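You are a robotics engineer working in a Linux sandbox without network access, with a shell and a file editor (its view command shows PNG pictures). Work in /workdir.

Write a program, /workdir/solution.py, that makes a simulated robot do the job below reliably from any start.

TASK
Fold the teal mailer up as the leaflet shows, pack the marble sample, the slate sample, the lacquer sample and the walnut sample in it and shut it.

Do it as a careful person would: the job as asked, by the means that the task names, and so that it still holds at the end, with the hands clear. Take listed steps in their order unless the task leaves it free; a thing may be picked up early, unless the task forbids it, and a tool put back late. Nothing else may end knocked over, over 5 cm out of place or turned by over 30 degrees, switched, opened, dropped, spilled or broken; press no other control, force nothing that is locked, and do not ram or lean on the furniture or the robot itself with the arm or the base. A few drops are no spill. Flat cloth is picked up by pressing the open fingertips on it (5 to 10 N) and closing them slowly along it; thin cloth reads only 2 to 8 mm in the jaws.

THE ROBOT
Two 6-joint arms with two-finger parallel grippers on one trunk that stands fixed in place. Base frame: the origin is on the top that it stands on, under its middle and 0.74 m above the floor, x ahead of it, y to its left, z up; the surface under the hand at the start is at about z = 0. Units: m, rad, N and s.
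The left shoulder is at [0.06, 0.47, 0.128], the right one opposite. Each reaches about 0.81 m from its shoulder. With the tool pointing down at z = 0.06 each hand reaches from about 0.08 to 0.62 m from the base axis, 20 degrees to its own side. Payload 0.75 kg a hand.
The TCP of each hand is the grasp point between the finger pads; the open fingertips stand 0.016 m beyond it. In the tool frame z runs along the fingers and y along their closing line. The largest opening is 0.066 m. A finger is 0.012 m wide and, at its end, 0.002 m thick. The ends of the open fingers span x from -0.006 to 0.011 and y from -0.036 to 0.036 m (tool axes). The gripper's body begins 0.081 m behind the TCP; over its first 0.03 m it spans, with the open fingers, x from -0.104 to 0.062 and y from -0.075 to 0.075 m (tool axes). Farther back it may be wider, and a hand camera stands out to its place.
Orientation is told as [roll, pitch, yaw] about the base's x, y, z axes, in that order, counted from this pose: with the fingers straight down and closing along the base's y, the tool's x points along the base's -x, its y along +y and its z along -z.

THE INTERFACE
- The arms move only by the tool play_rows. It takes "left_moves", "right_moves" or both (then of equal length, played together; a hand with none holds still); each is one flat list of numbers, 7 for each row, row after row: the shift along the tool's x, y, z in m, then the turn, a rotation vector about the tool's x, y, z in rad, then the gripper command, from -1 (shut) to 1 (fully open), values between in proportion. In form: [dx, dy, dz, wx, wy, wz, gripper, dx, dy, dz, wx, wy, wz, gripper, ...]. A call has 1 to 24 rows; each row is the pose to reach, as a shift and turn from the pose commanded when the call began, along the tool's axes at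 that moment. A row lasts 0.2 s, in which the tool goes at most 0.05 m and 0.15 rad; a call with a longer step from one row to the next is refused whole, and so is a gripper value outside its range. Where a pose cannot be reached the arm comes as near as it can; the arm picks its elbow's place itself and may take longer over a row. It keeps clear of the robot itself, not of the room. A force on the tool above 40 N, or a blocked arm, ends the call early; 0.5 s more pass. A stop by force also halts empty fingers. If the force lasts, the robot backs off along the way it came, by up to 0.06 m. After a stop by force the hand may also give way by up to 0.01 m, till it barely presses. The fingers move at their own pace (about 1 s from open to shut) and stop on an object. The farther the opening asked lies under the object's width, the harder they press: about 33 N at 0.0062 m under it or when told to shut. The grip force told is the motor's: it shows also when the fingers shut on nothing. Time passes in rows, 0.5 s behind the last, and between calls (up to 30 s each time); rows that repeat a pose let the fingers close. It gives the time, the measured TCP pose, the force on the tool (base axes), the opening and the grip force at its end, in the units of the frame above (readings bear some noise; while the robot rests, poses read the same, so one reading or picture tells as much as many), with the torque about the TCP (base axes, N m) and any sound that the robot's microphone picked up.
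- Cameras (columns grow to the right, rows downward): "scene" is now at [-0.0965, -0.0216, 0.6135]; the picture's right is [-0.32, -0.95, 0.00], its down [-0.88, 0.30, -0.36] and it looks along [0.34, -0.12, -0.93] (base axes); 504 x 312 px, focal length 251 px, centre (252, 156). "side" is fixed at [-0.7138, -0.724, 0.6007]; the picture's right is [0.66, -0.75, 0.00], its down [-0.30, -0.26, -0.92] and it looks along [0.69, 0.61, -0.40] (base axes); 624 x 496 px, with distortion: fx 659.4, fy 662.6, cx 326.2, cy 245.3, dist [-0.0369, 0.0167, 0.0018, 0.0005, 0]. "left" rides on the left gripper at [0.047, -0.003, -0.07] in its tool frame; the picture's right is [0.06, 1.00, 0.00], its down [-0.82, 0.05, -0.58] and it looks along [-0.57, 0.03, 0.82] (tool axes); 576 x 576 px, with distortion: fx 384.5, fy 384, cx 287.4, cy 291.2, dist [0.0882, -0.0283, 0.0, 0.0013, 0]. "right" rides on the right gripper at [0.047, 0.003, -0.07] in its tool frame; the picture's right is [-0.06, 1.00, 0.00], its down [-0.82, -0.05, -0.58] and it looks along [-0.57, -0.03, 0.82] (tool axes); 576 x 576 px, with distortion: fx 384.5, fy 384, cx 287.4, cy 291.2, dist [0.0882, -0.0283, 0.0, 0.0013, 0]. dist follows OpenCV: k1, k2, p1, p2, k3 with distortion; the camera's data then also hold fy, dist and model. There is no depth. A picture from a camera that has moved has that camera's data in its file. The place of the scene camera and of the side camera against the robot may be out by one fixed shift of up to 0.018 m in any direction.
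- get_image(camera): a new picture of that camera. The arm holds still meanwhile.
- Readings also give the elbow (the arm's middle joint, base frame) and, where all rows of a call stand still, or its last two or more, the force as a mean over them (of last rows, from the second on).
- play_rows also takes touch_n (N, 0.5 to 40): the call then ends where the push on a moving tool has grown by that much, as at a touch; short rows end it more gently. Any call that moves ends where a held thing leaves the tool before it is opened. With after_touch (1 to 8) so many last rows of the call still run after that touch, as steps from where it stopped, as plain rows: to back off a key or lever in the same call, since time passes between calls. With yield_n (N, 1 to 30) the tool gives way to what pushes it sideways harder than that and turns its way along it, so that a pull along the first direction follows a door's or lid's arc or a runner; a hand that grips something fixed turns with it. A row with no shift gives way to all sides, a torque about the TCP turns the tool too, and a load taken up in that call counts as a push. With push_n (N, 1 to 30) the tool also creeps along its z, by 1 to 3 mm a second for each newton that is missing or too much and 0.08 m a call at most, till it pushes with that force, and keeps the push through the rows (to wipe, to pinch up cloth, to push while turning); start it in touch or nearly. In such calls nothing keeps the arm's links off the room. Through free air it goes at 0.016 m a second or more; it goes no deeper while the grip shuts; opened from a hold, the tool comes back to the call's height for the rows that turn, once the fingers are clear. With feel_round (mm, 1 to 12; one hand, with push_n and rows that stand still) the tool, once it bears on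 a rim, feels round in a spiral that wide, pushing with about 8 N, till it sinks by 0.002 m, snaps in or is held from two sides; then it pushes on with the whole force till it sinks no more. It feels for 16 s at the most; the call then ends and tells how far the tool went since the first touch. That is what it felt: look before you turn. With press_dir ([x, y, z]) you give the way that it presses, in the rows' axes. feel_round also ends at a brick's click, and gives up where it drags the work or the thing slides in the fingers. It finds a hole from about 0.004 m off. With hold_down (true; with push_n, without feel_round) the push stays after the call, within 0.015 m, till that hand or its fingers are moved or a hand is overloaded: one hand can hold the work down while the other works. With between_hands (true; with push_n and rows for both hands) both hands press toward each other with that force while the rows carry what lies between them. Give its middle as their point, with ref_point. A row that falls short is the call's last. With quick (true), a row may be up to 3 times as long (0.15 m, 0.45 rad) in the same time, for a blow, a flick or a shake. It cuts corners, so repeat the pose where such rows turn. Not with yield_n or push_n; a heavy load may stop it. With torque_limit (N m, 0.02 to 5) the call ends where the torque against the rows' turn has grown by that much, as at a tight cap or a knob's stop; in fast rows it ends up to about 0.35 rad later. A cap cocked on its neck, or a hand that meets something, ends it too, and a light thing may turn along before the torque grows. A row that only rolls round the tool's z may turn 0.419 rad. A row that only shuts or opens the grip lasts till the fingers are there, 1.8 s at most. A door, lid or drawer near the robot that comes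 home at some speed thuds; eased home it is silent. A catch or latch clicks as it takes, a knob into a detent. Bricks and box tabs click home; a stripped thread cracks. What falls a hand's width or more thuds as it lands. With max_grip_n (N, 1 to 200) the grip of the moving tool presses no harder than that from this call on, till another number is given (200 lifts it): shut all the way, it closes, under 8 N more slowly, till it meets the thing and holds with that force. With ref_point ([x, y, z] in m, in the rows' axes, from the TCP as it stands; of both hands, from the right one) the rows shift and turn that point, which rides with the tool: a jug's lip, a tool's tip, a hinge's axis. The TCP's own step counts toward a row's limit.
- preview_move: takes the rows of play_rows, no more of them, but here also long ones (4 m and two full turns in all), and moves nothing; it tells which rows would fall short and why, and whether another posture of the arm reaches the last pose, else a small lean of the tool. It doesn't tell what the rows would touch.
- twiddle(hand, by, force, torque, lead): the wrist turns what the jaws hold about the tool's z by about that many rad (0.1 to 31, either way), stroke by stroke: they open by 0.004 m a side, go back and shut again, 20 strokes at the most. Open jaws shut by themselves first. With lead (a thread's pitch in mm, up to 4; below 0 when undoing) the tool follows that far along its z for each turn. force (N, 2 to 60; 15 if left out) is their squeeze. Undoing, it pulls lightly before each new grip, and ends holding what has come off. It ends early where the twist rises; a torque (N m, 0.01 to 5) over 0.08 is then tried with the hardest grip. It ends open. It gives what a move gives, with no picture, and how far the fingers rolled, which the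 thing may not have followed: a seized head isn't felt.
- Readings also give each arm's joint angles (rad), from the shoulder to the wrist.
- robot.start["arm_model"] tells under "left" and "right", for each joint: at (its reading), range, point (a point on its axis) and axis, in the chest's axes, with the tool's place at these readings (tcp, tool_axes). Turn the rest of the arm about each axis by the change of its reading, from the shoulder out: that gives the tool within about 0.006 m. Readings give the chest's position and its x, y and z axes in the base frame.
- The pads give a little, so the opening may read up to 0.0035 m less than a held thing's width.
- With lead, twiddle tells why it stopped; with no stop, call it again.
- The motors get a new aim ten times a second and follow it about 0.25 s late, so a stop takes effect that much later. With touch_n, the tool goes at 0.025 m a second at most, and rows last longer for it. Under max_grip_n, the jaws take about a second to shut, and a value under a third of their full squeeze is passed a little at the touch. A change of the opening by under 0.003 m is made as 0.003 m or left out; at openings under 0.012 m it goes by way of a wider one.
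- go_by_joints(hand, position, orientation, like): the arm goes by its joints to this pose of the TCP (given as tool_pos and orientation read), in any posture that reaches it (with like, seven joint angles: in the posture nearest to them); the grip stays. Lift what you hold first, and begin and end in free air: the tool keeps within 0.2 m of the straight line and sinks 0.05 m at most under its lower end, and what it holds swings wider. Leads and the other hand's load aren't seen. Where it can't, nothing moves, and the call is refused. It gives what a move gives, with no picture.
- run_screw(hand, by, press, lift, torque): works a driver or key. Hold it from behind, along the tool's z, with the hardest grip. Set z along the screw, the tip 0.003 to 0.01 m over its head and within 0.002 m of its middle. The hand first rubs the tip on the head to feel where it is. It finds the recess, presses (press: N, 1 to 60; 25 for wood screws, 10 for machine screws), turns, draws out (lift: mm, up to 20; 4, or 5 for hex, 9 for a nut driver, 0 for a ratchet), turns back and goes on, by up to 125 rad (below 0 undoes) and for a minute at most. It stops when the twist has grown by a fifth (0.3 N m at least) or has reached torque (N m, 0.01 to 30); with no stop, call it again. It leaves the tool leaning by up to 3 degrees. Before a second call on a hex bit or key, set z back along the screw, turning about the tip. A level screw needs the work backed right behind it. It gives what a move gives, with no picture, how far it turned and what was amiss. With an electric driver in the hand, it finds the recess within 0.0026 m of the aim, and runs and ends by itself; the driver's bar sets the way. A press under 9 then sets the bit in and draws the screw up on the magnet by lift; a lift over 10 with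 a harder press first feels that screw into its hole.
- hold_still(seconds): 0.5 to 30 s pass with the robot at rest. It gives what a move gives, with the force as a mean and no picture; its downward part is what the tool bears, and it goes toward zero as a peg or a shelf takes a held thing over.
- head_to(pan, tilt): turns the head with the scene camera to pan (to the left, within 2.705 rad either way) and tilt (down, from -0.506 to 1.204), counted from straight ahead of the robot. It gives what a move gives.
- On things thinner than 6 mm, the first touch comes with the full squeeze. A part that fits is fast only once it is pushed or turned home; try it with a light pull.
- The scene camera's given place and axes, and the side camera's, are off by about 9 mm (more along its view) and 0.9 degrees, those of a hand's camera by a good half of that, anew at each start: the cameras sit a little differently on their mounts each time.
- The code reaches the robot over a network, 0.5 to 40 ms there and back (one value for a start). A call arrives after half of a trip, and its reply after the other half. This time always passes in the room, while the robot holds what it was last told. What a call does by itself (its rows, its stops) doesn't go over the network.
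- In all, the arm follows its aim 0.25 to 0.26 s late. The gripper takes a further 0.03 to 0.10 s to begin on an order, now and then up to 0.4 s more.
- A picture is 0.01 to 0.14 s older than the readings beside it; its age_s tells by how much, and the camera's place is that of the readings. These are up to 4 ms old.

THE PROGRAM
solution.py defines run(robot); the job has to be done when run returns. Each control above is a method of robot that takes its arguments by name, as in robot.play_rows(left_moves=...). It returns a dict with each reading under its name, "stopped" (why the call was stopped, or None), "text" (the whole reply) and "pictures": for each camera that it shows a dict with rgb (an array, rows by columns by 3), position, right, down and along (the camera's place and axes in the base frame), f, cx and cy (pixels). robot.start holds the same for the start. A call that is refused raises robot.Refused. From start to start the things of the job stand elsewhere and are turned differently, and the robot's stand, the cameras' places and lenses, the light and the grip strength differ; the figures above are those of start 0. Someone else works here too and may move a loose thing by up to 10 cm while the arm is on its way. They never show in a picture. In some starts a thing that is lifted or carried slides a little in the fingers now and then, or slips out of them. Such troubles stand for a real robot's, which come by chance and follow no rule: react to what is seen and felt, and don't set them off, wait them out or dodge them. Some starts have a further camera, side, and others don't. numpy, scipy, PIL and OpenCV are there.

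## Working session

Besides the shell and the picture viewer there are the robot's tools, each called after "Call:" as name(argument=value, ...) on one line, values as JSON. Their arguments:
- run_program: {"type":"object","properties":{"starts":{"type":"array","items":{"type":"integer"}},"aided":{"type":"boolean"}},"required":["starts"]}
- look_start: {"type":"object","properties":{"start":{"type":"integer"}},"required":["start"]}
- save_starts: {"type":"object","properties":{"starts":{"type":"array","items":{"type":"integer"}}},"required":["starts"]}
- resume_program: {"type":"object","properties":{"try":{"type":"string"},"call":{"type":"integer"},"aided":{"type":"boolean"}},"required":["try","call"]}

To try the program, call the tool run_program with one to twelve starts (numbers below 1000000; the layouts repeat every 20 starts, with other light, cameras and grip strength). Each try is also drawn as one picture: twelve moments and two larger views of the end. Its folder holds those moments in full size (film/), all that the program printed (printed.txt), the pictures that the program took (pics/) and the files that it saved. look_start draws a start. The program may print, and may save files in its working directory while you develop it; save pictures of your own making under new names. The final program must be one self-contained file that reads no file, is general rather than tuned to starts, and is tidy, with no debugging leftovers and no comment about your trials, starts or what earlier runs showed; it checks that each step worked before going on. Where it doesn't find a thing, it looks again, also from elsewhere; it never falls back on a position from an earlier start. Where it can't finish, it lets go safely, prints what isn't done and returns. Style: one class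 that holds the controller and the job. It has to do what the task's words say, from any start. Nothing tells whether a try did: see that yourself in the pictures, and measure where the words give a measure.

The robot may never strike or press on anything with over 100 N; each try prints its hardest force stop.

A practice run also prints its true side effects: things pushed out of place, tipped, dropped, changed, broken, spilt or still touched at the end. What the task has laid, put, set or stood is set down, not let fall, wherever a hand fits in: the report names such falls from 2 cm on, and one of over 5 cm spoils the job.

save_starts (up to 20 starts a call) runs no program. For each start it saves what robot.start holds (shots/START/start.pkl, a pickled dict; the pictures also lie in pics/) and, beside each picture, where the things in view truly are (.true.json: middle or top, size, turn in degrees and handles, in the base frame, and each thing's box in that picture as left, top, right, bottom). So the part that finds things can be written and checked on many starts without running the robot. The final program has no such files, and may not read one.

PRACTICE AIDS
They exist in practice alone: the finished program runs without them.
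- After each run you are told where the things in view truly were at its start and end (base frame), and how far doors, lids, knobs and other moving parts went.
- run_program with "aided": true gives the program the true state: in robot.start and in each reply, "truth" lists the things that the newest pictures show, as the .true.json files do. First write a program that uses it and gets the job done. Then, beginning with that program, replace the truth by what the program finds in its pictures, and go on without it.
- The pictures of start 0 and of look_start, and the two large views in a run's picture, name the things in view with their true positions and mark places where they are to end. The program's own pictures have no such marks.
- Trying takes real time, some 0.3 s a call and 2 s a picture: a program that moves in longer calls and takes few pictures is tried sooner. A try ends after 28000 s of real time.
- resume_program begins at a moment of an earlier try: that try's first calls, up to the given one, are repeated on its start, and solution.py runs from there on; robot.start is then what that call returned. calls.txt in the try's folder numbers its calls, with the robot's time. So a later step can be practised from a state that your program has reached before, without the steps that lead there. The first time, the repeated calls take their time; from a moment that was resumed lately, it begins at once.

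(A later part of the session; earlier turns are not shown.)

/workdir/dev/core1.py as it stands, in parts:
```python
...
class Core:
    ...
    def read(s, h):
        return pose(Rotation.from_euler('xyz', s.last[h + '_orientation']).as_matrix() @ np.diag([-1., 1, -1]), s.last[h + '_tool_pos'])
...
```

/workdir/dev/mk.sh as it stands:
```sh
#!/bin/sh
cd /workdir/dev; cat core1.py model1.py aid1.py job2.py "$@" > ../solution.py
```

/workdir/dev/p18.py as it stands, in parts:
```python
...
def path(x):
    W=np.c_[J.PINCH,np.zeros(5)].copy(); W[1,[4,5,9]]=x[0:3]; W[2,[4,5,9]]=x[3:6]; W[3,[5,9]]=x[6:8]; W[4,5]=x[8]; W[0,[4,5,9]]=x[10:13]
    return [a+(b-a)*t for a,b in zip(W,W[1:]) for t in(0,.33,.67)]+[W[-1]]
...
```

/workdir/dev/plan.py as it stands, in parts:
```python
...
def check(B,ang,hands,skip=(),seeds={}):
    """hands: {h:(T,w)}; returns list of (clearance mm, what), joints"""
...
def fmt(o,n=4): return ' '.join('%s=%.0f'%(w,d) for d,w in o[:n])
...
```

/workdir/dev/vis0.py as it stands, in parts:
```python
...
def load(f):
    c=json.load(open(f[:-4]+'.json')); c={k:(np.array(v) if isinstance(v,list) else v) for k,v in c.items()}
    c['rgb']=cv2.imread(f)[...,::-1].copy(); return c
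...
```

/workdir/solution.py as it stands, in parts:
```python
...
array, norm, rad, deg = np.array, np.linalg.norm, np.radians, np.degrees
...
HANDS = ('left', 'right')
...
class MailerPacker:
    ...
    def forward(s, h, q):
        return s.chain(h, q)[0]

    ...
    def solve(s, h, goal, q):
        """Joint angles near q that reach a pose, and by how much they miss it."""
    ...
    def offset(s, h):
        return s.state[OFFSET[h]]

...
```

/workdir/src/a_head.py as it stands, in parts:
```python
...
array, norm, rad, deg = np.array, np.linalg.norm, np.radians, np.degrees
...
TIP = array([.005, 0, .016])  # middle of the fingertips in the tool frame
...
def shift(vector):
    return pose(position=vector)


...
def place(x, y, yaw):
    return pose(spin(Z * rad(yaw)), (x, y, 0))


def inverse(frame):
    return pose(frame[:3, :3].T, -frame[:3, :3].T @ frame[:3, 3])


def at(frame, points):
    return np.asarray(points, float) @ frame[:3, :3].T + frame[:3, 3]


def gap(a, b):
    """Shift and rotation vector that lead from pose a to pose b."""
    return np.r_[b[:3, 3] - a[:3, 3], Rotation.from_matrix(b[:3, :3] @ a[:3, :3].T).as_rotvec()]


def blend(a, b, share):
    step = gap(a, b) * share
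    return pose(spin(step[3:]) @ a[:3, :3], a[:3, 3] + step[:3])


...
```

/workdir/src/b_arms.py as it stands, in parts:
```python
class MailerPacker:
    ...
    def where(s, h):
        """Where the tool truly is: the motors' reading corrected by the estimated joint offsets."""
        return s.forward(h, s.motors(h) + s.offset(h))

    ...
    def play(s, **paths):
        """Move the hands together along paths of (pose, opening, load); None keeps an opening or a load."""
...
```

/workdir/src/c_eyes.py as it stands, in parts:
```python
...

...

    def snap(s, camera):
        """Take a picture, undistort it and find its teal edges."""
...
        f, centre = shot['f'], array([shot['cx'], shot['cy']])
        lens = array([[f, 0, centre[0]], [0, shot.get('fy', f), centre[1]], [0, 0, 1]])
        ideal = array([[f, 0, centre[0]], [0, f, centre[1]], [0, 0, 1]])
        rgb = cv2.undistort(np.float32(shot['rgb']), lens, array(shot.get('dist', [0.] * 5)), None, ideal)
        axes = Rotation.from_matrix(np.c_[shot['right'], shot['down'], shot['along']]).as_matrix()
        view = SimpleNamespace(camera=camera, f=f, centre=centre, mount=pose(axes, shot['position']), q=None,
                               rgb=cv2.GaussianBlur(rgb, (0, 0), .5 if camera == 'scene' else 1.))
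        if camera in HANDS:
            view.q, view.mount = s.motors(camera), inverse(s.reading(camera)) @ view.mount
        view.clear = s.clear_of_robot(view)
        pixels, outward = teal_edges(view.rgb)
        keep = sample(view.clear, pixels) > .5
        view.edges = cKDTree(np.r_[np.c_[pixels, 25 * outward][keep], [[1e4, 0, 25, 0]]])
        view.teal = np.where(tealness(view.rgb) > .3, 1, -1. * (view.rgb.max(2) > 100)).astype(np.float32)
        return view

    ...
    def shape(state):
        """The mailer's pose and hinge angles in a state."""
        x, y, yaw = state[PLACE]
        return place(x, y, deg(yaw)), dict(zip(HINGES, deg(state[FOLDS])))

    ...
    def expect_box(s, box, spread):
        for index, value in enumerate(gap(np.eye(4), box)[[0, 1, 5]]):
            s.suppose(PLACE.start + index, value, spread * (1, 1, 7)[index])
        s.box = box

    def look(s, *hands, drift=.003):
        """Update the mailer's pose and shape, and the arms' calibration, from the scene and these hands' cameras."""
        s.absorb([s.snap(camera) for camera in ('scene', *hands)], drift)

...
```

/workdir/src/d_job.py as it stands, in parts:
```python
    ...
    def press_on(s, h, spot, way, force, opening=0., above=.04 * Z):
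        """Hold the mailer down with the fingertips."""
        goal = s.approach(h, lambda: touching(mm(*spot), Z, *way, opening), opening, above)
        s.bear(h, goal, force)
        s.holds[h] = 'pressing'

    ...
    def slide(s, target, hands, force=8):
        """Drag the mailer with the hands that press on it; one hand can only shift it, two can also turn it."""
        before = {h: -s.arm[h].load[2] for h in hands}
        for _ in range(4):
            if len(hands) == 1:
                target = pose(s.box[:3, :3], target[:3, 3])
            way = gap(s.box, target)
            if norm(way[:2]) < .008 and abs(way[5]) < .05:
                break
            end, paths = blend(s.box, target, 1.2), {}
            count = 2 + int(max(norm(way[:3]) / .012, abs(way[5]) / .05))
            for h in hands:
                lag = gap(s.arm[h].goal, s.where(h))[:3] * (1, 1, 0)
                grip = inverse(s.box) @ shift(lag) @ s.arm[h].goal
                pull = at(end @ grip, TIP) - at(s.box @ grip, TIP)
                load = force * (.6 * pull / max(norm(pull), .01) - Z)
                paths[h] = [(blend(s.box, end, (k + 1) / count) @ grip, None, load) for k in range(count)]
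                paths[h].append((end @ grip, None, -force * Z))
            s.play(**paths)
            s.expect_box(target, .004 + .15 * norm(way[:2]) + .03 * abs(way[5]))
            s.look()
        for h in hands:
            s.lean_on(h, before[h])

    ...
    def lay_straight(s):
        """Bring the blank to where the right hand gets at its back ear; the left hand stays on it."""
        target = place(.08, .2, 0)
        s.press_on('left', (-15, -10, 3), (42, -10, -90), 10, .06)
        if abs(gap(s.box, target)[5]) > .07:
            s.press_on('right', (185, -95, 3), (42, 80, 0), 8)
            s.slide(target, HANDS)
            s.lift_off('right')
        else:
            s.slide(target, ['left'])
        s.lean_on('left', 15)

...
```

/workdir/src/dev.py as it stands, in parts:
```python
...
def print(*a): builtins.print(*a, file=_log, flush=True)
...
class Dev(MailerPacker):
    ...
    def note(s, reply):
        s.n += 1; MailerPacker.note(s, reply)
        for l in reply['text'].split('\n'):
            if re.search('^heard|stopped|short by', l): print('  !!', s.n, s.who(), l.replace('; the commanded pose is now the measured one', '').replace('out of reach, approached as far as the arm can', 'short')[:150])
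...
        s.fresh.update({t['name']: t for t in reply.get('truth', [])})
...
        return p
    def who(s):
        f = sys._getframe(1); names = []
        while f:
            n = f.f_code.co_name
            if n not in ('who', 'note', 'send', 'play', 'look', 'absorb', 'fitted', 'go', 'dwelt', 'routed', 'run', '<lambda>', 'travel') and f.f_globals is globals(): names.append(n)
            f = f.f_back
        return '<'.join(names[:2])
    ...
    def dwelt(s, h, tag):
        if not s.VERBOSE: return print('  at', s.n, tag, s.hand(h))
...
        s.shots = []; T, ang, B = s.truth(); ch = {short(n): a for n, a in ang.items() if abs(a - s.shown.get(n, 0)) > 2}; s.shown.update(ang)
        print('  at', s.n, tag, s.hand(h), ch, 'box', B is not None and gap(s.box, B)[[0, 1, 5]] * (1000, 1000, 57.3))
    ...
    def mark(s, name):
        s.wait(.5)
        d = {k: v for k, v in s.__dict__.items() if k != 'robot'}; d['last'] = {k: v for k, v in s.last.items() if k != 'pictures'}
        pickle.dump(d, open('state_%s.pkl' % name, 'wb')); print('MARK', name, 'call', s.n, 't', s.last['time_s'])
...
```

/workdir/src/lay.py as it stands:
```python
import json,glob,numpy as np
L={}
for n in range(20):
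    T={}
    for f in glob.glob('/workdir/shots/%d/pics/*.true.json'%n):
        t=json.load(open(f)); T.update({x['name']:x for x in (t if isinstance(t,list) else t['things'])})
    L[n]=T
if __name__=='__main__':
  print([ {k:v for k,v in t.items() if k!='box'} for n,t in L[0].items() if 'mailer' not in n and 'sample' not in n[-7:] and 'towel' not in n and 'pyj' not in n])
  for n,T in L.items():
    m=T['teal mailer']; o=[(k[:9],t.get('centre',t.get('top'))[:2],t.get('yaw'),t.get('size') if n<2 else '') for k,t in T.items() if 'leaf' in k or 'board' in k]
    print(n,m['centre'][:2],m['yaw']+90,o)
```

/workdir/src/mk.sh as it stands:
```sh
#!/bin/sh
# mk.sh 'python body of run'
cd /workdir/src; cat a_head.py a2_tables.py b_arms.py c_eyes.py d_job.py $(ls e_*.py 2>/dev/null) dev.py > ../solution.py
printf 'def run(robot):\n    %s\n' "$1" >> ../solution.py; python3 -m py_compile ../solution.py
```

Call:
run_program(starts=[0,6,19], aided=true)

```text
start 0: the program crashed; ended at 1 s after 3 calls; force stops 0; side effects: none; picture: runs/063_start0/film.png
truly, at the start (base frame, m): teal mailer middle [0.125, 0.146, 0.002], turned -92.0 degrees; marble sample middle [0.141, -0.23, 0.014], turned 179.0 degrees; teal mailer inside top [0.129, 0.146, 0.003], turned -92.0 degrees; slate sample middle [0.056, -0.318, 0.014], turned 179.0 degrees; lacquer sample middle [0.063, -0.225, 0.014], turned 173.0 degrees; walnut sample middle [0.134, -0.324, 0.014], turned 173.0 degrees; fingertip towel middle [0.454, 0.679, 0.019], its own corners [[0.475, 0.755, 0.003], [0.546, 0.674, 0.003], [0.334, 0.617, 0.003], [0.465, 0.736, 0.029]], 33% lying open; teal mailer left lid wing middle [0.315, 0.249, 0.002], turned to 0.0 degrees (shut 90.0, open 0.0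); blue pyjama top middle [0.324, -0.4, 0.029], its own corners (two of the hem, then the upper outer ends) [[0.372, -0.42, 0.002], [0.306, -0.414, 0.001], [0.238, -0.42, 0.001], [0.389, -0.362, 0.001]], the middle of its top edge [0.269, -0.385, 0.022], 20% lying open; fingertip towel middle [0.28, 0.71, 0.023], its own corners [[0.336, 0.695, 0.003], [0.292, 0.608, 0.003], [0.227, 0.621, 0.003], [0.358, 0.745, 0.003]], 27% lying open; teal mailer left back ear middle [0.222, 0.265, 0.002], turned to 0.0 degrees (shut 90.0, open 0.0); teal mailer left inner wall middle [0.133, 0.345, 0.002], turned to 0.0 degrees (shut 90.0, open 0.0); teal mailer left wall top middle [0.132, 0.311, 0.002], turned to 0.0 degrees (shut 90.0, open 0.0); sample board middle [0.098, -0.274, 0.005], turned 176.0 degrees; teal mailer left outer wall middle [0.13, 0.276, 0.002], turned to 0.0 degrees (shut 90.0, open 0.0); teal mailer tuck flap middle [0.397, 0.135, 0.002], turned to -0.0 degrees (shut 90.0, open 0.0)
truly, at the end (base frame, m): teal mailer middle [0.125, 0.146, 0.002], turned -92.0 degrees; marble sample middle [0.141, -0.23, 0.014], turned 179.0 degrees; teal mailer inside top [0.129, 0.146, 0.003], turned -92.0 degrees; slate sample middle [0.056, -0.318, 0.014], turned 179.0 degrees; lacquer sample middle [0.063, -0.225, 0.014], turned 173.0 degrees; walnut sample middle [0.134, -0.324, 0.014], turned 173.0 degrees; fingertip towel middle [0.454, 0.679, 0.019], its own corners [[0.475, 0.755, 0.003], [0.546, 0.674, 0.003], [0.334, 0.617, 0.003], [0.465, 0.736, 0.029]], 33% lying open; teal mailer left lid wing middle [0.315, 0.249, 0.002], turned to 0.0 degrees (shut 90.0, open 0.0); blue pyjama top middle [0.324, -0.4, 0.029], its own corners (two of the hem, then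 the upper outer ends) [[0.372, -0.42, 0.002], [0.306, -0.414, 0.001], [0.238, -0.42, 0.001], [0.389, -0.362, 0.001]], the middle of its top edge [0.269, -0.385, 0.022], 20% lying open; fingertip towel middle [0.28, 0.71, 0.023], its own corners [[0.336, 0.695, 0.003], [0.292, 0.608, 0.003], [0.227, 0.621, 0.003], [0.358, 0.745, 0.003]], 27% lying open; teal mailer left back ear middle [0.222, 0.265, 0.002], turned to 0.0 degrees (shut 90.0, open 0.0); teal mailer left inner wall middle [0.133, 0.345, 0.002], turned to 0.0 degrees (shut 90.0, open 0.0); teal mailer left wall top middle [0.132, 0.311, 0.002], turned to 0.0 degrees (shut 90.0, open 0.0); sample board middle [0.098, -0.274, 0.005], turned 176.0 degrees; teal mailer left outer wall middle [0.13, 0.276, 0.002], turned to 0.0 degrees (shut 90.0, open 0.0); teal mailer tuck flap middle [0.397, 0.135, 0.002], turned to -0.0 degrees (shut 90.0, open 0.0)
truly, parts that move: teal mailer left lid wing turns from 90 (shut) to 0 (open) degrees: 0 at the start, 0 to 0 on the way, 0 at the end; teal mailer left back ear turns from 90 (shut) to 0 (open) degrees: 0 at the start, 0 to 0 on the way, 0 at the end; teal mailer left inner wall turns from 90 (shut) to 0 (open) degrees: 0 at the start, 0 to 0 on the way, 0 at the end; teal mailer left wall top turns from 90 (shut) to 0 (open) degrees: 0 at the start, 0 to 0 on the way, 0 at the end; teal mailer left outer wall turns from 90 (shut) to 0 (open) degrees: 0 at the start, 0 to 0 on the way, 0 at the end; teal mailer tuck flap turns from 90 (shut) to 0 (open) degrees: -0 at the start, -0 to -0 on the way, -0 at the end
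~~~~~~~~~~~~~^^^^^^^
  File "solution.py", line 914, in find_mailer
    view = s.snap('scene')
  File "solution.py", line 592, in snap
    view.clear = s.clear_of_robot(view)
                 ~~~~~~~~~~~~~~~~^^^^^^
  File "solution.py", line 616, in clear_of_robot
    centres, radii = s.body(h, s.motors(h) + s.offset(h), s.width(h))
                               ~~~~~~~~^^^
  File "solution.py", line 359, in motors
    return s.solve(h, s.reading(h), array(s.last[f'{h}_joint angles'])[JOINTS])[0]
                      ~~~~~~~~~^^^
  File "solution.py", line 355, in reading
    rotation = Rotation.from_euler('xyz', s.last[f'{h}_orientation']).as_matrix() @ np.diag([-1., 1, -1])
                                          ~~~~~~^^^^^^^^^^^^^^^^^^^^
KeyError: 'left_orientation'

During handling of the above exception, another exception occurred:

Traceback (most recent call last):
  File "solution.py", line 1237, in run
    s=Dev(robot); s.steps(('find_mailer',),('calibrate','left'),('calibrate','right'),('lay_straight',))
                  ~~~~~~~^^^^^^^^^^^^^^^^^^^^^^^^^^^^^^^^^^^^^^^^^^^^^^^^^^^^^^^^^^^^^^^^^^^^^^^^^^^^^^^
  File "solution.py", line 1233, in steps
    print('FAILED', name, args, repr(e), '' if isinstance(e, RuntimeError) else traceback.format_exc()); s.look(*HANDS); s.mark('failed'); return False
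                                                                                                         ~~~~~~^^^^^^^^
  File "solution.py", line 736, in look
    s.absorb([s.snap(camera) for camera in ('scene', *hands)], drift)
              ~~~~~~^^^^^^^^
  File "solution.py", line 592, in snap
    view.clear = s.clear_of_robot(view)
                 ~~~~~~~~~~~~~~~~^^^^^^
  File "solution.py", line 616, in clear_of_robot
    centres, radii = s.body(h, s.motors(h) + s.offset(h), s.width(h))
                               ~~~~~~~~^^^
  File "solution.py", line 359, in motors
    return s.solve(h, s.reading(h), array(s.last[f'{h}_joint angles'])[JOINTS])[0]
                      ~~~~~~~~~^^^
  File "solution.py", line 355, in reading
    rotation = Rotation.from_euler('xyz', s.last[f'{h}_orientation']).as_matrix() @ np.diag([-1., 1, -1])
                                          ~~~~~~^^^^^^^^^^^^^^^^^^^^
KeyError: 'left_orientation'

start 6: the program crashed; ended at 1 s after 3 calls; force stops 0; side effects: none; picture: runs/063_start6/film.png
truly, at the start (base frame, m): teal mailer middle [0.119, 0.174, 0.002], turned -118.0 degrees; marble sample middle [0.074, -0.129, 0.014], turned -96.0 degrees; teal mailer inside top [0.123, 0.172, 0.003], turned -118.0 degrees; slate sample middle [0.154, -0.221, 0.014], turned -96.0 degrees; lacquer sample middle [0.062, -0.206, 0.014], turned -102.0 degrees; walnut sample middle [0.167, -0.144, 0.014], turned -102.0 degrees; teal mailer tuck flap middle [0.359, 0.046, 0.002], turned to -0.0 degrees (shut 90.0, open 0.0); teal mailer lid middle [0.282, 0.087, 0.002], turned to -0.0 degrees (shut 90.0, open 0.0); mailer leaflet middle [0.524, 0.154, 0.133], turned -90.0 degrees; teal mailer left lid wing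 middle [0.335, 0.184, 0.002], turned to 0.0 degrees (shut 90.0, open 0.0); teal mailer back wall middle [0.201, 0.13, 0.002], turned to -0.0 degrees (shut 90.0, open 0.0); teal mailer right lid wing middle [0.231, -0.011, 0.002], turned to 0.0 degrees (shut 90.0, open 0.0); teal mailer left back ear middle [0.258, 0.239, 0.002], turned to 0.0 degrees (shut 90.0, open 0.0); teal mailer right back ear middle [0.143, 0.023, 0.002], turned to 0.0 degrees (shut 90.0, open 0.0); teal mailer left outer wall middle [0.18, 0.289, 0.002], turned to 0.0 degrees (shut 90.0, open 0.0); blue pyjama top middle [0.324, -0.4, 0.029], its own corners (two of the hem, then the upper outer ends) [[0.372, -0.42, 0.002], [0.306, -0.414, 0.001], [0.238, -0.42, 0.001], [0.389, -0.362, 0.001]], the middle of its top edge [0.269, -0.385, 0.022], 20% lying open
truly, at the end (base frame, m): teal mailer middle [0.119, 0.174, 0.002], turned -118.0 degrees; marble sample middle [0.074, -0.129, 0.014], turned -96.0 degrees; teal mailer inside top [0.123, 0.172, 0.003], turned -118.0 degrees; slate sample middle [0.154, -0.221, 0.014], turned -96.0 degrees; lacquer sample middle [0.062, -0.206, 0.014], turned -102.0 degrees; walnut sample middle [0.167, -0.144, 0.014], turned -102.0 degrees; teal mailer tuck flap middle [0.359, 0.046, 0.002], turned to -0.0 degrees (shut 90.0, open 0.0); teal mailer lid middle [0.282, 0.087, 0.002], turned to -0.0 degrees (shut 90.0, open 0.0); mailer leaflet middle [0.524, 0.154, 0.133], turned -90.0 degrees; teal mailer left lid wing middle [0.335, 0.184, 0.002], turned to 0.0 degrees (shut 90.0, open 0.0); teal mailer back wall middle [0.201, 0.13, 0.002], turned to -0.0 degrees (shut 90.0, open 0.0); teal mailer right lid wing middle [0.231, -0.011, 0.002], turned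 to 0.0 degrees (shut 90.0, open 0.0); teal mailer left back ear middle [0.258, 0.239, 0.002], turned to 0.0 degrees (shut 90.0, open 0.0); teal mailer right back ear middle [0.143, 0.023, 0.002], turned to 0.0 degrees (shut 90.0, open 0.0); teal mailer left outer wall middle [0.18, 0.289, 0.002], turned to 0.0 degrees (shut 90.0, open 0.0); blue pyjama top middle [0.324, -0.4, 0.029], its own corners (two of the hem, then the upper outer ends) [[0.372, -0.42, 0.002], [0.306, -0.414, 0.001], [0.238, -0.42, 0.001], [0.389, -0.362, 0.001]], the middle of its top edge [0.269, -0.385, 0.022], 20% lying open
truly, parts that move: teal mailer tuck flap turns from 90 (shut) to 0 (open) degrees: -0 at the start, -0 to -0 on the way, -0 at the end; teal mailer lid turns from 90 (shut) to 0 (open) degrees: -0 at the start, -0 to -0 on the way, -0 at the end; teal mailer left lid wing turns from 90 (shut) to 0 (open) degrees: 0 at the start, 0 to 0 on the way, 0 at the end; teal mailer back wall turns from 90 (shut) to 0 (open) degrees: -0 at the start, -0 to -0 on the way, -0 at the end; teal mailer right lid wing turns from 90 (shut) to 0 (open) degrees: 0 at the start, 0 to 0 on the way, 0 at the end; teal mailer left back ear turns from 90 (shut) to 0 (open) degrees: 0 at the start, 0 to 0 on the way, 0 at the end; teal mailer right back ear turns from 90 (shut) to 0 (open) degrees: 0 at the start, 0 to 0 on the way, 0 at the end; teal mailer left outer wall turns from 90 (shut) to 0 (open) degrees: 0 at the start, 0 to 0 on the way, 0 at the end
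~~~~~~~~~~~~~^^^^^^^
  File "solution.py", line 914, in find_mailer
    view = s.snap('scene')
  File "solution.py", line 592, in snap
    view.clear = s.clear_of_robot(view)
                 ~~~~~~~~~~~~~~~~^^^^^^
  File "solution.py", line 616, in clear_of_robot
    centres, radii = s.body(h, s.motors(h) + s.offset(h), s.width(h))
                               ~~~~~~~~^^^
  File "solution.py", line 359, in motors
    return s.solve(h, s.reading(h), array(s.last[f'{h}_joint angles'])[JOINTS])[0]
                      ~~~~~~~~~^^^
  File "solution.py", line 355, in reading
    rotation = Rotation.from_euler('xyz', s.last[f'{h}_orientation']).as_matrix() @ np.diag([-1., 1, -1])
                                          ~~~~~~^^^^^^^^^^^^^^^^^^^^
KeyError: 'left_orientation'

During handling of the above exception, another exception occurred:

Traceback (most recent call last):
  File "solution.py", line 1237, in run
    s=Dev(robot); s.steps(('find_mailer',),('calibrate','left'),('calibrate','right'),('lay_straight',))
                  ~~~~~~~^^^^^^^^^^^^^^^^^^^^^^^^^^^^^^^^^^^^^^^^^^^^^^^^^^^^^^^^^^^^^^^^^^^^^^^^^^^^^^^
  File "solution.py", line 1233, in steps
    print('FAILED', name, args, repr(e), '' if isinstance(e, RuntimeError) else traceback.format_exc()); s.look(*HANDS); s.mark('failed'); return False
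                                                                                                         ~~~~~~^^^^^^^^
  File "solution.py", line 736, in look
    s.absorb([s.snap(camera) for camera in ('scene', *hands)], drift)
              ~~~~~~^^^^^^^^
  File "solution.py", line 592, in snap
    view.clear = s.clear_of_robot(view)
                 ~~~~~~~~~~~~~~~~^^^^^^
  File "solution.py", line 616, in clear_of_robot
    centres, radii = s.body(h, s.motors(h) + s.offset(h), s.width(h))
                               ~~~~~~~~^^^
  File "solution.py", line 359, in motors
    return s.solve(h, s.reading(h), array(s.last[f'{h}_joint angles'])[JOINTS])[0]
                      ~~~~~~~~~^^^
  File "solution.py", line 355, in reading
    rotation = Rotation.from_euler('xyz', s.last[f'{h}_orientation']).as_matrix() @ np.diag([-1., 1, -1])
                                          ~~~~~~^^^^^^^^^^^^^^^^^^^^
KeyError: 'left_orientation'

start 19: the program crashed; ended at 1 s after 3 calls; force stops 0; side effects: none; picture: runs/063_start19/film.png
truly, at the start (base frame, m): teal mailer middle [0.13, 0.177, 0.002], turned -57.0 degrees; marble sample middle [0.158, -0.219, 0.014], turned 145.0 degrees; teal mailer inside top [0.134, 0.18, 0.003], turned -57.0 degrees; slate sample middle [0.038, -0.245, 0.014], turned 145.0 degrees; lacquer sample middle [0.097, -0.171, 0.014], turned 139.0 degrees; walnut sample middle [0.1, -0.293, 0.014], turned 139.0 degrees; teal mailer right inner wall middle [0.239, 0.011, 0.002], turned to 0.0 degrees (shut 90.0, open 0.0); teal mailer right wall top middle [0.22, 0.039, 0.002], turned to 0.0 degrees (shut 90.0, open 0.0); teal mailer right outer wall middle [0.201, 0.068, 0.002], turned to 0.0 degrees (shut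 90.0, open 0.0); teal mailer right back ear middle [0.274, 0.125, 0.002], turned to 0.0 degrees (shut 90.0, open 0.0); teal mailer right front ear middle [0.12, 0.025, 0.002], turned to -0.0 degrees (shut 90.0, open 0.0); blue pyjama top middle [0.324, -0.4, 0.029], its own corners (two of the hem, then the upper outer ends) [[0.372, -0.42, 0.002], [0.306, -0.414, 0.001], [0.238, -0.42, 0.001], [0.389, -0.362, 0.001]], the middle of its top edge [0.269, -0.385, 0.022], 20% lying open; mailer leaflet middle [0.53, 0.095, 0.133], turned -107.0 degrees; teal mailer right lid wing middle [0.346, 0.186, 0.002], turned to 0.0 degrees (shut 90.0, open 0.0); teal mailer back wall middle [0.208, 0.228, 0.002], turned to -0.0 degrees (shut 90.0, open 0.0); teal mailer front wall middle [0.053, 0.127, 0.002], turned to 0.0 degrees (shut 90.0, open 0.0)
truly, at the end (base frame, m): teal mailer middle [0.13, 0.177, 0.002], turned -57.0 degrees; marble sample middle [0.158, -0.219, 0.014], turned 145.0 degrees; teal mailer inside top [0.134, 0.18, 0.003], turned -57.0 degrees; slate sample middle [0.038, -0.245, 0.014], turned 145.0 degrees; lacquer sample middle [0.097, -0.171, 0.014], turned 139.0 degrees; walnut sample middle [0.1, -0.293, 0.014], turned 139.0 degrees; teal mailer right inner wall middle [0.239, 0.011, 0.002], turned to 0.0 degrees (shut 90.0, open 0.0); teal mailer right wall top middle [0.22, 0.039, 0.002], turned to 0.0 degrees (shut 90.0, open 0.0); teal mailer right outer wall middle [0.201, 0.068, 0.002], turned to 0.0 degrees (shut 90.0, open 0.0); teal mailer right back ear middle [0.274, 0.125, 0.002], turned to 0.0 degrees (shut 90.0, open 0.0); teal mailer right front ear middle [0.12, 0.025, 0.002], turned to -0.0 degrees (shut 90.0, open 0.0); blue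 pyjama top middle [0.324, -0.4, 0.029], its own corners (two of the hem, then the upper outer ends) [[0.372, -0.42, 0.002], [0.306, -0.414, 0.001], [0.238, -0.42, 0.001], [0.389, -0.362, 0.001]], the middle of its top edge [0.269, -0.385, 0.022], 20% lying open; mailer leaflet middle [0.53, 0.095, 0.133], turned -107.0 degrees; teal mailer right lid wing middle [0.346, 0.186, 0.002], turned to 0.0 degrees (shut 90.0, open 0.0); teal mailer back wall middle [0.208, 0.228, 0.002], turned to -0.0 degrees (shut 90.0, open 0.0); teal mailer front wall middle [0.053, 0.127, 0.002], turned to 0.0 degrees (shut 90.0, open 0.0)
truly, parts that move: teal mailer right inner wall turns from 90 (shut) to 0 (open) degrees: 0 at the start, 0 to 0 on the way, 0 at the end; teal mailer right wall top turns from 90 (shut) to 0 (open) degrees: 0 at the start, 0 to 0 on the way, 0 at the end; teal mailer right outer wall turns from 90 (shut) to 0 (open) degrees: 0 at the start, 0 to 0 on the way, 0 at the end; teal mailer right back ear turns from 90 (shut) to 0 (open) degrees: 0 at the start, 0 to 0 on the way, 0 at the end; teal mailer right front ear turns from 90 (shut) to 0 (open) degrees: -0 at the start, -0 to -0 on the way, -0 at the end; teal mailer right lid wing turns from 90 (shut) to 0 (open) degrees: 0 at the start, 0 to 0 on the way, 0 at the end; teal mailer back wall turns from 90 (shut) to 0 (open) degrees: -0 at the start, -0 to -0 on the way, -0 at the end; teal mailer front wall turns from 90 (shut) to 0 (open) degrees: 0 at the start, 0 to 0 on the way, 0 at the end
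~~~~~~~~~~~~~^^^^^^^
  File "solution.py", line 914, in find_mailer
    view = s.snap('scene')
  File "solution.py", line 592, in snap
    view.clear = s.clear_of_robot(view)
                 ~~~~~~~~~~~~~~~~^^^^^^
  File "solution.py", line 616, in clear_of_robot
    centres, radii = s.body(h, s.motors(h) + s.offset(h), s.width(h))
                               ~~~~~~~~^^^
  File "solution.py", line 359, in motors
    return s.solve(h, s.reading(h), array(s.last[f'{h}_joint angles'])[JOINTS])[0]
                      ~~~~~~~~~^^^
  File "solution.py", line 355, in reading
    rotation = Rotation.from_euler('xyz', s.last[f'{h}_orientation']).as_matrix() @ np.diag([-1., 1, -1])
                                          ~~~~~~^^^^^^^^^^^^^^^^^^^^
KeyError: 'left_orientation'

During handling of the above exception, another exception occurred:

Traceback (most recent call last):
  File "solution.py", line 1237, in run
    s=Dev(robot); s.steps(('find_mailer',),('calibrate','left'),('calibrate','right'),('lay_straight',))
                  ~~~~~~~^^^^^^^^^^^^^^^^^^^^^^^^^^^^^^^^^^^^^^^^^^^^^^^^^^^^^^^^^^^^^^^^^^^^^^^^^^^^^^^
  File "solution.py", line 1233, in steps
    print('FAILED', name, args, repr(e), '' if isinstance(e, RuntimeError) else traceback.format_exc()); s.look(*HANDS); s.mark('failed'); return False
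                                                                                                         ~~~~~~^^^^^^^^
  File "solution.py", line 736, in look
    s.absorb([s.snap(camera) for camera in ('scene', *hands)], drift)
              ~~~~~~^^^^^^^^
  File "solution.py", line 592, in snap
    view.clear = s.clear_of_robot(view)
                 ~~~~~~~~~~~~~~~~^^^^^^
  File "solution.py", line 616, in clear_of_robot
    centres, radii = s.body(h, s.motors(h) + s.offset(h), s.width(h))
                               ~~~~~~~~^^^
  File "solution.py", line 359, in motors
    return s.solve(h, s.reading(h), array(s.last[f'{h}_joint angles'])[JOINTS])[0]
                      ~~~~~~~~~^^^
  File "solution.py", line 355, in reading
    rotation = Rotation.from_euler('xyz', s.last[f'{h}_orientation']).as_matrix() @ np.diag([-1., 1, -1])
                                          ~~~~~~^^^^^^^^^^^^^^^^^^^^
KeyError: 'left_orientation'
```

```bash
cd /workdir; for k in 0 6 19; do echo "== $k"; cut -c1-170 runs/063_start$k/log.txt; done
```

```text
== 0
FAILED find_mailer [] KeyError('left_orientation') Traceback (most recent call last):
  File "solution.py", line 1231, in steps
    try: getattr(s, name)(*args)
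         ~~~~~~~~~~~~~~~~^^^^^^^
  File "solution.py", line 914, in find_mailer
    view = s.snap('scene')
  File "solution.py", line 592, in snap
    view.clear = s.clear_of_robot(view)
                 ~~~~~~~~~~~~~~~~^^^^^^
  File "solution.py", line 616, in clear_of_robot
    centres, radii = s.body(h, s.motors(h) + s.offset(h), s.width(h))
                               ~~~~~~~~^^^
  File "solution.py", line 359, in motors
    return s.solve(h, s.reading(h), array(s.last[f'{h}_joint angles'])[JOINTS])[0]
                      ~~~~~~~~~^^^
  File "solution.py", line 355, in reading
    rotation = Rotation.from_euler('xyz', s.last[f'{h}_orientation']).as_matrix() @ np.diag([-1., 1, -1])
                                          ~~~~~~^^^^^^^^^^^^^^^^^^^^
KeyError: 'left_orientation'

== 6
FAILED find_mailer [] KeyError('left_orientation') Traceback (most recent call last):
  File "solution.py", line 1231, in steps
    try: getattr(s, name)(*args)
         ~~~~~~~~~~~~~~~~^^^^^^^
  File "solution.py", line 914, in find_mailer
    view = s.snap('scene')
  File "solution.py", line 592, in snap
    view.clear = s.clear_of_robot(view)
                 ~~~~~~~~~~~~~~~~^^^^^^
  File "solution.py", line 616, in clear_of_robot
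    centres, radii = s.body(h, s.motors(h) + s.offset(h), s.width(h))
                               ~~~~~~~~^^^
  File "solution.py", line 359, in motors
    return s.solve(h, s.reading(h), array(s.last[f'{h}_joint angles'])[JOINTS])[0]
                      ~~~~~~~~~^^^
  File "solution.py", line 355, in reading
    rotation = Rotation.from_euler('xyz', s.last[f'{h}_orientation']).as_matrix() @ np.diag([-1., 1, -1])
                                          ~~~~~~^^^^^^^^^^^^^^^^^^^^
KeyError: 'left_orientation'

== 19
FAILED find_mailer [] KeyError('left_orientation') Traceback (most recent call last):
  File "solution.py", line 1231, in steps
    try: getattr(s, name)(*args)
         ~~~~~~~~~~~~~~~~^^^^^^^
  File "solution.py", line 914, in find_mailer
    view = s.snap('scene')
  File "solution.py", line 592, in snap
    view.clear = s.clear_of_robot(view)
                 ~~~~~~~~~~~~~~~~^^^^^^
  File "solution.py", line 616, in clear_of_robot
    centres, radii = s.body(h, s.motors(h) + s.offset(h), s.width(h))
                               ~~~~~~~~^^^
  File "solution.py", line 359, in motors
    return s.solve(h, s.reading(h), array(s.last[f'{h}_joint angles'])[JOINTS])[0]
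                      ~~~~~~~~~^^^
  File "solution.py", line 355, in reading
    rotation = Rotation.from_euler('xyz', s.last[f'{h}_orientation']).as_matrix() @ np.diag([-1., 1, -1])
                                          ~~~~~~^^^^^^^^^^^^^^^^^^^^
KeyError: 'left_orientation'
```

```bash
cd /workdir/src && python3 - <<'E'
import re
p='c_eyes.py'; t=open(p).read()
t=t.replace("""        s.note(s.robot.get_image(camera=camera))
        shot = s.last['pictures'][camera]
""","""        shot = s.picture(camera)
""").replace('''    def snap(s, camera):''','''    def picture(s, camera):
        return s.robot.get_image(camera=camera)['pictures'][camera]

    def snap(s, camera):''')
open(p,'w').write(t)
p='dev.py'; t=open(p).read()
a=t.index("        if reply.get('pictures'):"); b=t.index("    def who(s):")
t=t[:a]+"""    def picture(s, c):
        reply = s.robot.get_image(camera=c); s.n += 1; p = reply['pictures'][c]
        s.fresh.update({t['name']: t for t in reply.get('truth', [])})
        s.shots.append((s.n, c, {k: v for k, v in p.items() if k != 'rgb'}, {k: v for k, v in s.last.items() if k not in ('pictures', 'truth', 'text', 'arm_model')}))
        return p
"""+t[b:]
t=t.replace("for c in ('scene', h): s.note(s.robot.get_image(camera=c))","for c in ('scene', h): s.picture(c)")
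t=t.replace("""traceback.format_exc()); s.look(*HANDS); s.mark('failed'); return False""","""traceback.format_exc())
                if isinstance(e, RuntimeError): s.look(*HANDS); s.mark('failed')
                return False""")
open(p,'w').write(t)
E
cat > fake.py <<'E'
"""dry run: ideal arm, looks believe the expectations. usage: fake.py layout"""
import pickle,numpy as np,sys,os,json,glob
sys.path[:0]=['/workdir/dev','/workdir/src']
from scipy.spatial.transform import Rotation
import plan
from lay import L
n=int(sys.argv[1]) if len(sys.argv)>1 else 0
os.makedirs('/tmp/fk%d'%n,exist_ok=True); src=open('/workdir/solution.py').read(); os.chdir('/tmp/fk%d'%n)
M={}; exec(compile(src,'solution.py','exec'),M); D=M['Dev']; HANDS=M['HANDS']
real_absorb=M['MailerPacker'].absorb; count=[0]
def absorb(s,views,drift):
    count[0]+=1
    if count[0]<4 and not RES: st=s.state.copy(),s.doubt.copy(); real_absorb(s,views,drift); s.state,s.doubt=st
    if count[0]==1 and not RES: m=L[n]['teal mailer']; s.expect_box(M['place'](*m['centre'][:2],m['yaw']+90),.001)
    s.box,s.angle=s.shape(s.state); s.agreement={v.camera:1 for v in views}
    for h in HANDS: s.arm[h].goal=s.forward(h,s.arm[h].q+s.offset(h))
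D.absorb=absorb; D.dwelt=lambda *a:0; D.bear=M['MailerPacker'].bear
snap=D.snap
D.snap=lambda s,c: snap(s,c) if count[0]<4 else M['SimpleNamespace'](camera=c)
RES=[]
class Fake:
    class Refused(Exception): pass
    def __init__(s):
        s.start=pickle.load(open('/workdir/shots/%d/start.pkl'%n,'rb')); s.st=dict(s.start); s.st['text']=''; s.j=None
    def bind(s,j):
        s.j=j; s.T={h:j.arm[h].aim for h in HANDS}; s.q={h:j.arm[h].q for h in HANDS}; s.w={h:j.arm[h].opening for h in HANDS}; s.st.update(j.last); s.st['text']=''
    def head_to(s,**k): return dict(s.st)
    def get_image(s,camera): return {'pictures':s.start['pictures']}
    def hold_still(s,seconds): assert .5<=seconds<=30; s.st['time_s']+=seconds; return dict(s.st)
    def play_rows(s,**k):
        j=s.j; T0=dict(s.T); R={h:np.reshape(k[h+'_moves'],(-1,7)) for h in s.T if h+'_moves' in k}; worst={}; who=j.who()
        for i in range(len(next(iter(R.values())))):
            for h in R:
                r=R[h][i]; T=T0[h]@M['pose'](M['spin'](r[3:6]),r[:3]); d=M['gap'](s.T[h],T); assert np.linalg.norm(d[:3])<.05 and np.linalg.norm(d[3:])<.15
                s.T[h]=T; s.q[h],e=j.solve(h,T,s.q[h]); s.w[h]=(r[6]+1)*.033
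                if e>.003: worst[h[0]+':fakeik']=-e*1000
            if i%2==0 and os.environ.get('CLEAR'):
                H={h:(j.forward(h,s.q[h]+j.offset(h)-j.arm[h].lead),s.w[h]) for h in s.T}
                for d,w in plan.check(j.box,j.angle,H,seeds=s.q)[0]:
                    if (w[0] in ''.join(h[0] for h in R) or 'hand' in w) and not(w[2:4] in('f+','f-') and d>-5): worst[w]=min(worst.get(w,99),d)
        bad=sorted((d,w) for w,d in worst.items() if d<2)
        if bad: M['print']('CLEAR',who,plan.fmt(bad,3))
        for h in R:
            q=s.q[h]-j.arm[h].lead*(1 if j.arm[h].load.any() else .9); T=j.forward(h,q)
            s.st[h+'_tool_pos']=list(T[:3,3]); s.st[h+'_orientation']=Rotation.from_matrix(T[:3,:3]@np.diag([-1.,1,-1])).as_euler('xyz')
            s.st[h+'_joint angles']=np.insert(q,2,0); s.st[h+"_wrist_force"]=[0,0,0]; s.st[h+"_grip_width"]=max(s.w[h],.039 if j.carrying else .0018)
        s.st['time_s']+=.5+.2*len(R[h]); j.clicks+=2*('latch' in who)
        return dict(s.st)
F=Fake(); init=D.__init__
def init2(s,robot,resume=None):
    init(s,robot,resume); F.bind(s)
    if resume: RES.append(1)
D.__init__=init2
M['run'](F); last=None
for l in open('log.txt'):
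    if l!=last and not l.startswith('MARK'): print(l.rstrip()[:170])
    last=l
print('time %.0f'%F.st['time_s'])
E
./mk.sh "s=Dev(robot); s.steps(('find_mailer',),('calibrate','left'),('calibrate','right'),('raise_back_wall',),('raise_front_wall',),('fold_ears','right'),('fold_side','right'),('fold_ears','left'),('fold_side','left'))"; export OMP_NUM_THREADS=1; time CLEAR=1 python3 fake.py 19 2>&1 | tail -40
```

```text
Traceback (most recent call last):
  File "/workdir/src/fake.py", line 6, in <module>
    from lay import L
  File "/workdir/dev/lay.py", line 2, in <module>
    exec(open('core1.py').read()+open('model1.py').read())
         ~~~~^^^^^^^^^^^^
FileNotFoundError: [Errno 2] No such file or directory: 'core1.py'
real	0m0.494s
user	0m0.323s
sys	0m0.087s
```

```bash
cd /workdir/src && sed -i "s#sys.path\[:0\]=.*#sys.path[:0]=['/workdir/src','/workdir/dev']#" fake.py; export OMP_NUM_THREADS=1; time CLEAR=1 python3 fake.py 19 2>&1 | tail -40
```

```text
CLEAR approach<press_on l/mast=-7
CLEAR reach<bear l/mast=-7
CLEAR bear<press_on l/mast=-7
CLEAR lean_on<bear l/mast=-7
FAILED raise_back_wall [] RuntimeError('the right hand cannot reach that far')
time 137
real	0m8.454s
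user	0m8.313s
sys	0m0.168s
```

```bash
cd /workdir/src && python3 - <<'E'
p='d_job.py'; t=open(p).read()
a=t.index("                lag = gap(s.arm[h].goal, s.where(h))[:3] * (1, 1, 0)"); b=t.index("            s.play(**paths)\n            s.expect_box(target, .004")
t=t[:a]+"""                start = shift(gap(s.arm[h].goal, s.where(h))[:3] * (1, 1, 0)) @ s.arm[h].goal
                spot = at(inverse(s.box) @ start, TIP)
                pulls = [at(blend(s.box, end, (k + 1) / count), spot) - at(s.box, spot) for k in range(count)]
                load = force * (.6 * pulls[-1] / max(norm(pulls[-1]), .01) - Z)
                paths[h] = [(shift(pull) @ start, None, load) for pull in pulls]
                paths[h].append((paths[h][-1][0], None, -force * Z))
"""+t[b:]
t=t.replace("""        target = place(.08, .2, 0)
        s.press_on('left', (-15, -10, 3), (42, -10, -90), 10, .06)
        if abs(gap(s.box, target)[5]) > .07:
            s.press_on('right', (185, -95, 3), (42, 80, 0), 8)
""","""        target = place(.08, .2, 0)
        askew = deg(gap(target, s.box)[5])
        s.press_on('left', (-15, -10, 3), (42, -10 - askew, -90), 10, .06)
        if abs(askew) > 4:
            s.press_on('right', (185, -105, 3), (44, 72 - askew, 0), 8)
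""")
open(p,'w').write(t)
E
./mk.sh "s=Dev(robot); s.steps(('find_mailer',),('calibrate','left'),('calibrate','right'),('raise_back_wall',),('raise_front_wall',),('fold_ears','right'),('fold_side','right'),('fold_ears','left'),('fold_side','left'))"; export OMP_NUM_THREADS=1; time CLEAR=1 python3 fake.py 19 2>&1 | tail -60
```

```text
CLEAR reach<bear r/leaf=-16
CLEAR bear<press_on r/leaf=-20
CLEAR lean_on<bear r/leaf=-20
CLEAR slide<lay_straight r/leaf=-14
CLEAR take_back_ear<raise_back_wall r:f-/right back ear=-6
CLEAR swing_back_wall<raise_back_wall r:f-/right lid wing=-10 r:f-/right back ear=-7 r:f+/right back ear=-6
CLEAR swing_back_wall<raise_back_wall l:f+/back wall=-8 r:f+/right back ear=-5 l:f-/back wall=-5
CLEAR swing_back_wall<raise_back_wall r:f-/right lid wing=-9 r:rail/right lid wing=-1
CLEAR swing_back_wall<raise_back_wall r:f+/right back ear=-7 r:f-/right back ear=-6
CLEAR move_by<hold_for r:f-/table=-9 r:f-/right outer wall=-7 r:f+/right outer wall=-5
CLEAR overbend<sweep r:d405/right front ear=1
CLEAR overbend<sweep r:d405/right front ear=-11 r:cube/lid=-4 r:cube/right lid wing=-4
CLEAR reach<sweep r/mast=-0
CLEAR overbend<sweep r:f+/right front ear=-6
CLEAR draw_back<sweep r:f-/right front ear=-7 r:f+/right front ear=-6
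CLEAR reach<carry l:f+/front wall=-6
CLEAR roll<fold_side r:f+/right inner wall=-7
CLEAR roll<fold_side r:f-/right inner wall=-11
CLEAR roll<fold_side r:f-/right inner wall=-7 r:rail/right inner wall=-3
CLEAR roll<fold_side r:rail/right inner wall=-8 r:f-/right inner wall=-6
CLEAR roll<fold_side r:rail/right inner wall=-13 r:f-/right inner wall=-6
CLEAR roll<latch_side r:d405/right lid wing=-2
CLEAR latch_side<fold_side r:f+/right inner wall=-8 r:f+/right wall top=-8
CLEAR latch_side<fold_side r:f+/right inner wall=-7 r:f+/right wall top=-7
CLEAR reach<carry r:f-/right outer wall=-7 r:f-/front wall=-7 r:f-/right front ear=-7
CLEAR overbend<sweep l:cube/left back ear=1
CLEAR overbend<sweep l:cube/left back ear=-0 l:cube/left lid wing=0
CLEAR draw_back<sweep l:f+/left back ear=-5
CLEAR overbend<sweep l:f+/left front ear=-6 l:rail/left lid wing=2
CLEAR overbend<sweep l:f+/front wall=-7 l:f+/left front ear=-7
CLEAR reach<carry r:f-/front wall=-5
CLEAR fold_side<steps l/leaf=-3
CLEAR roll<fold_side l:f-/left inner wall=-6
CLEAR roll<fold_side l:f-/left inner wall=-7 l:f+/left inner wall=-5
CLEAR roll<fold_side l:f+/left inner wall=-12
CLEAR roll<fold_side l:f+/left inner wall=-8 l:rail/left inner wall=-3
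CLEAR roll<fold_side l:rail/left inner wall=-8 l:f+/left inner wall=-6
CLEAR roll<fold_side l:rail/left inner wall=-12 l:f+/left inner wall=-6
CLEAR roll<latch_side l:d405/left lid wing=1
CLEAR roll<latch_side l:rail/hand=-0
CLEAR roll<latch_side l:f-/left inner wall=-5
CLEAR latch_side<fold_side l:f-/left inner wall=-8 l:f-/left wall top=-8
CLEAR latch_side<fold_side l:f-/left wall top=-8 l:f-/left inner wall=-8
CLEAR draw_back<latch_side l:rail/hand=-5 r:d405/hand=-2
time 586
real	0m17.880s
user	0m17.756s
sys	0m0.156s
```

```bash
cd /workdir/src && sed -i "s/(44, 72 - askew, 0), 8)/(42, 68 - askew, -90), 8)/" d_job.py && ./mk.sh "s=Dev(robot); s.steps(('find_mailer',),('calibrate','left'),('calibrate','right'),('raise_back_wall',),('raise_front_wall',),('fold_ears','right'),('fold_side','right'),('fold_ears','left'),('fold_side','left'))"; export OMP_NUM_THREADS=1; for k in 19 6; do CLEAR=1 python3 fake.py $k 2>&1 | grep -v ":f[+-]/" | head -4; done
```

```text
CLEAR overbend<sweep r:d405/right front ear=1
CLEAR overbend<sweep r:d405/right front ear=-11 r:cube/lid=-4 r:cube/right lid wing=-4
CLEAR approach<sweep r/mast=-7
CLEAR reach<sweep r/mast=-0
CLEAR overbend<sweep r:d405/right front ear=1
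CLEAR overbend<sweep r:d405/right front ear=-11 r:cube/lid=-4 r:cube/right lid wing=-4
CLEAR approach<sweep r/mast=-7
CLEAR reach<sweep r/mast=-0
```

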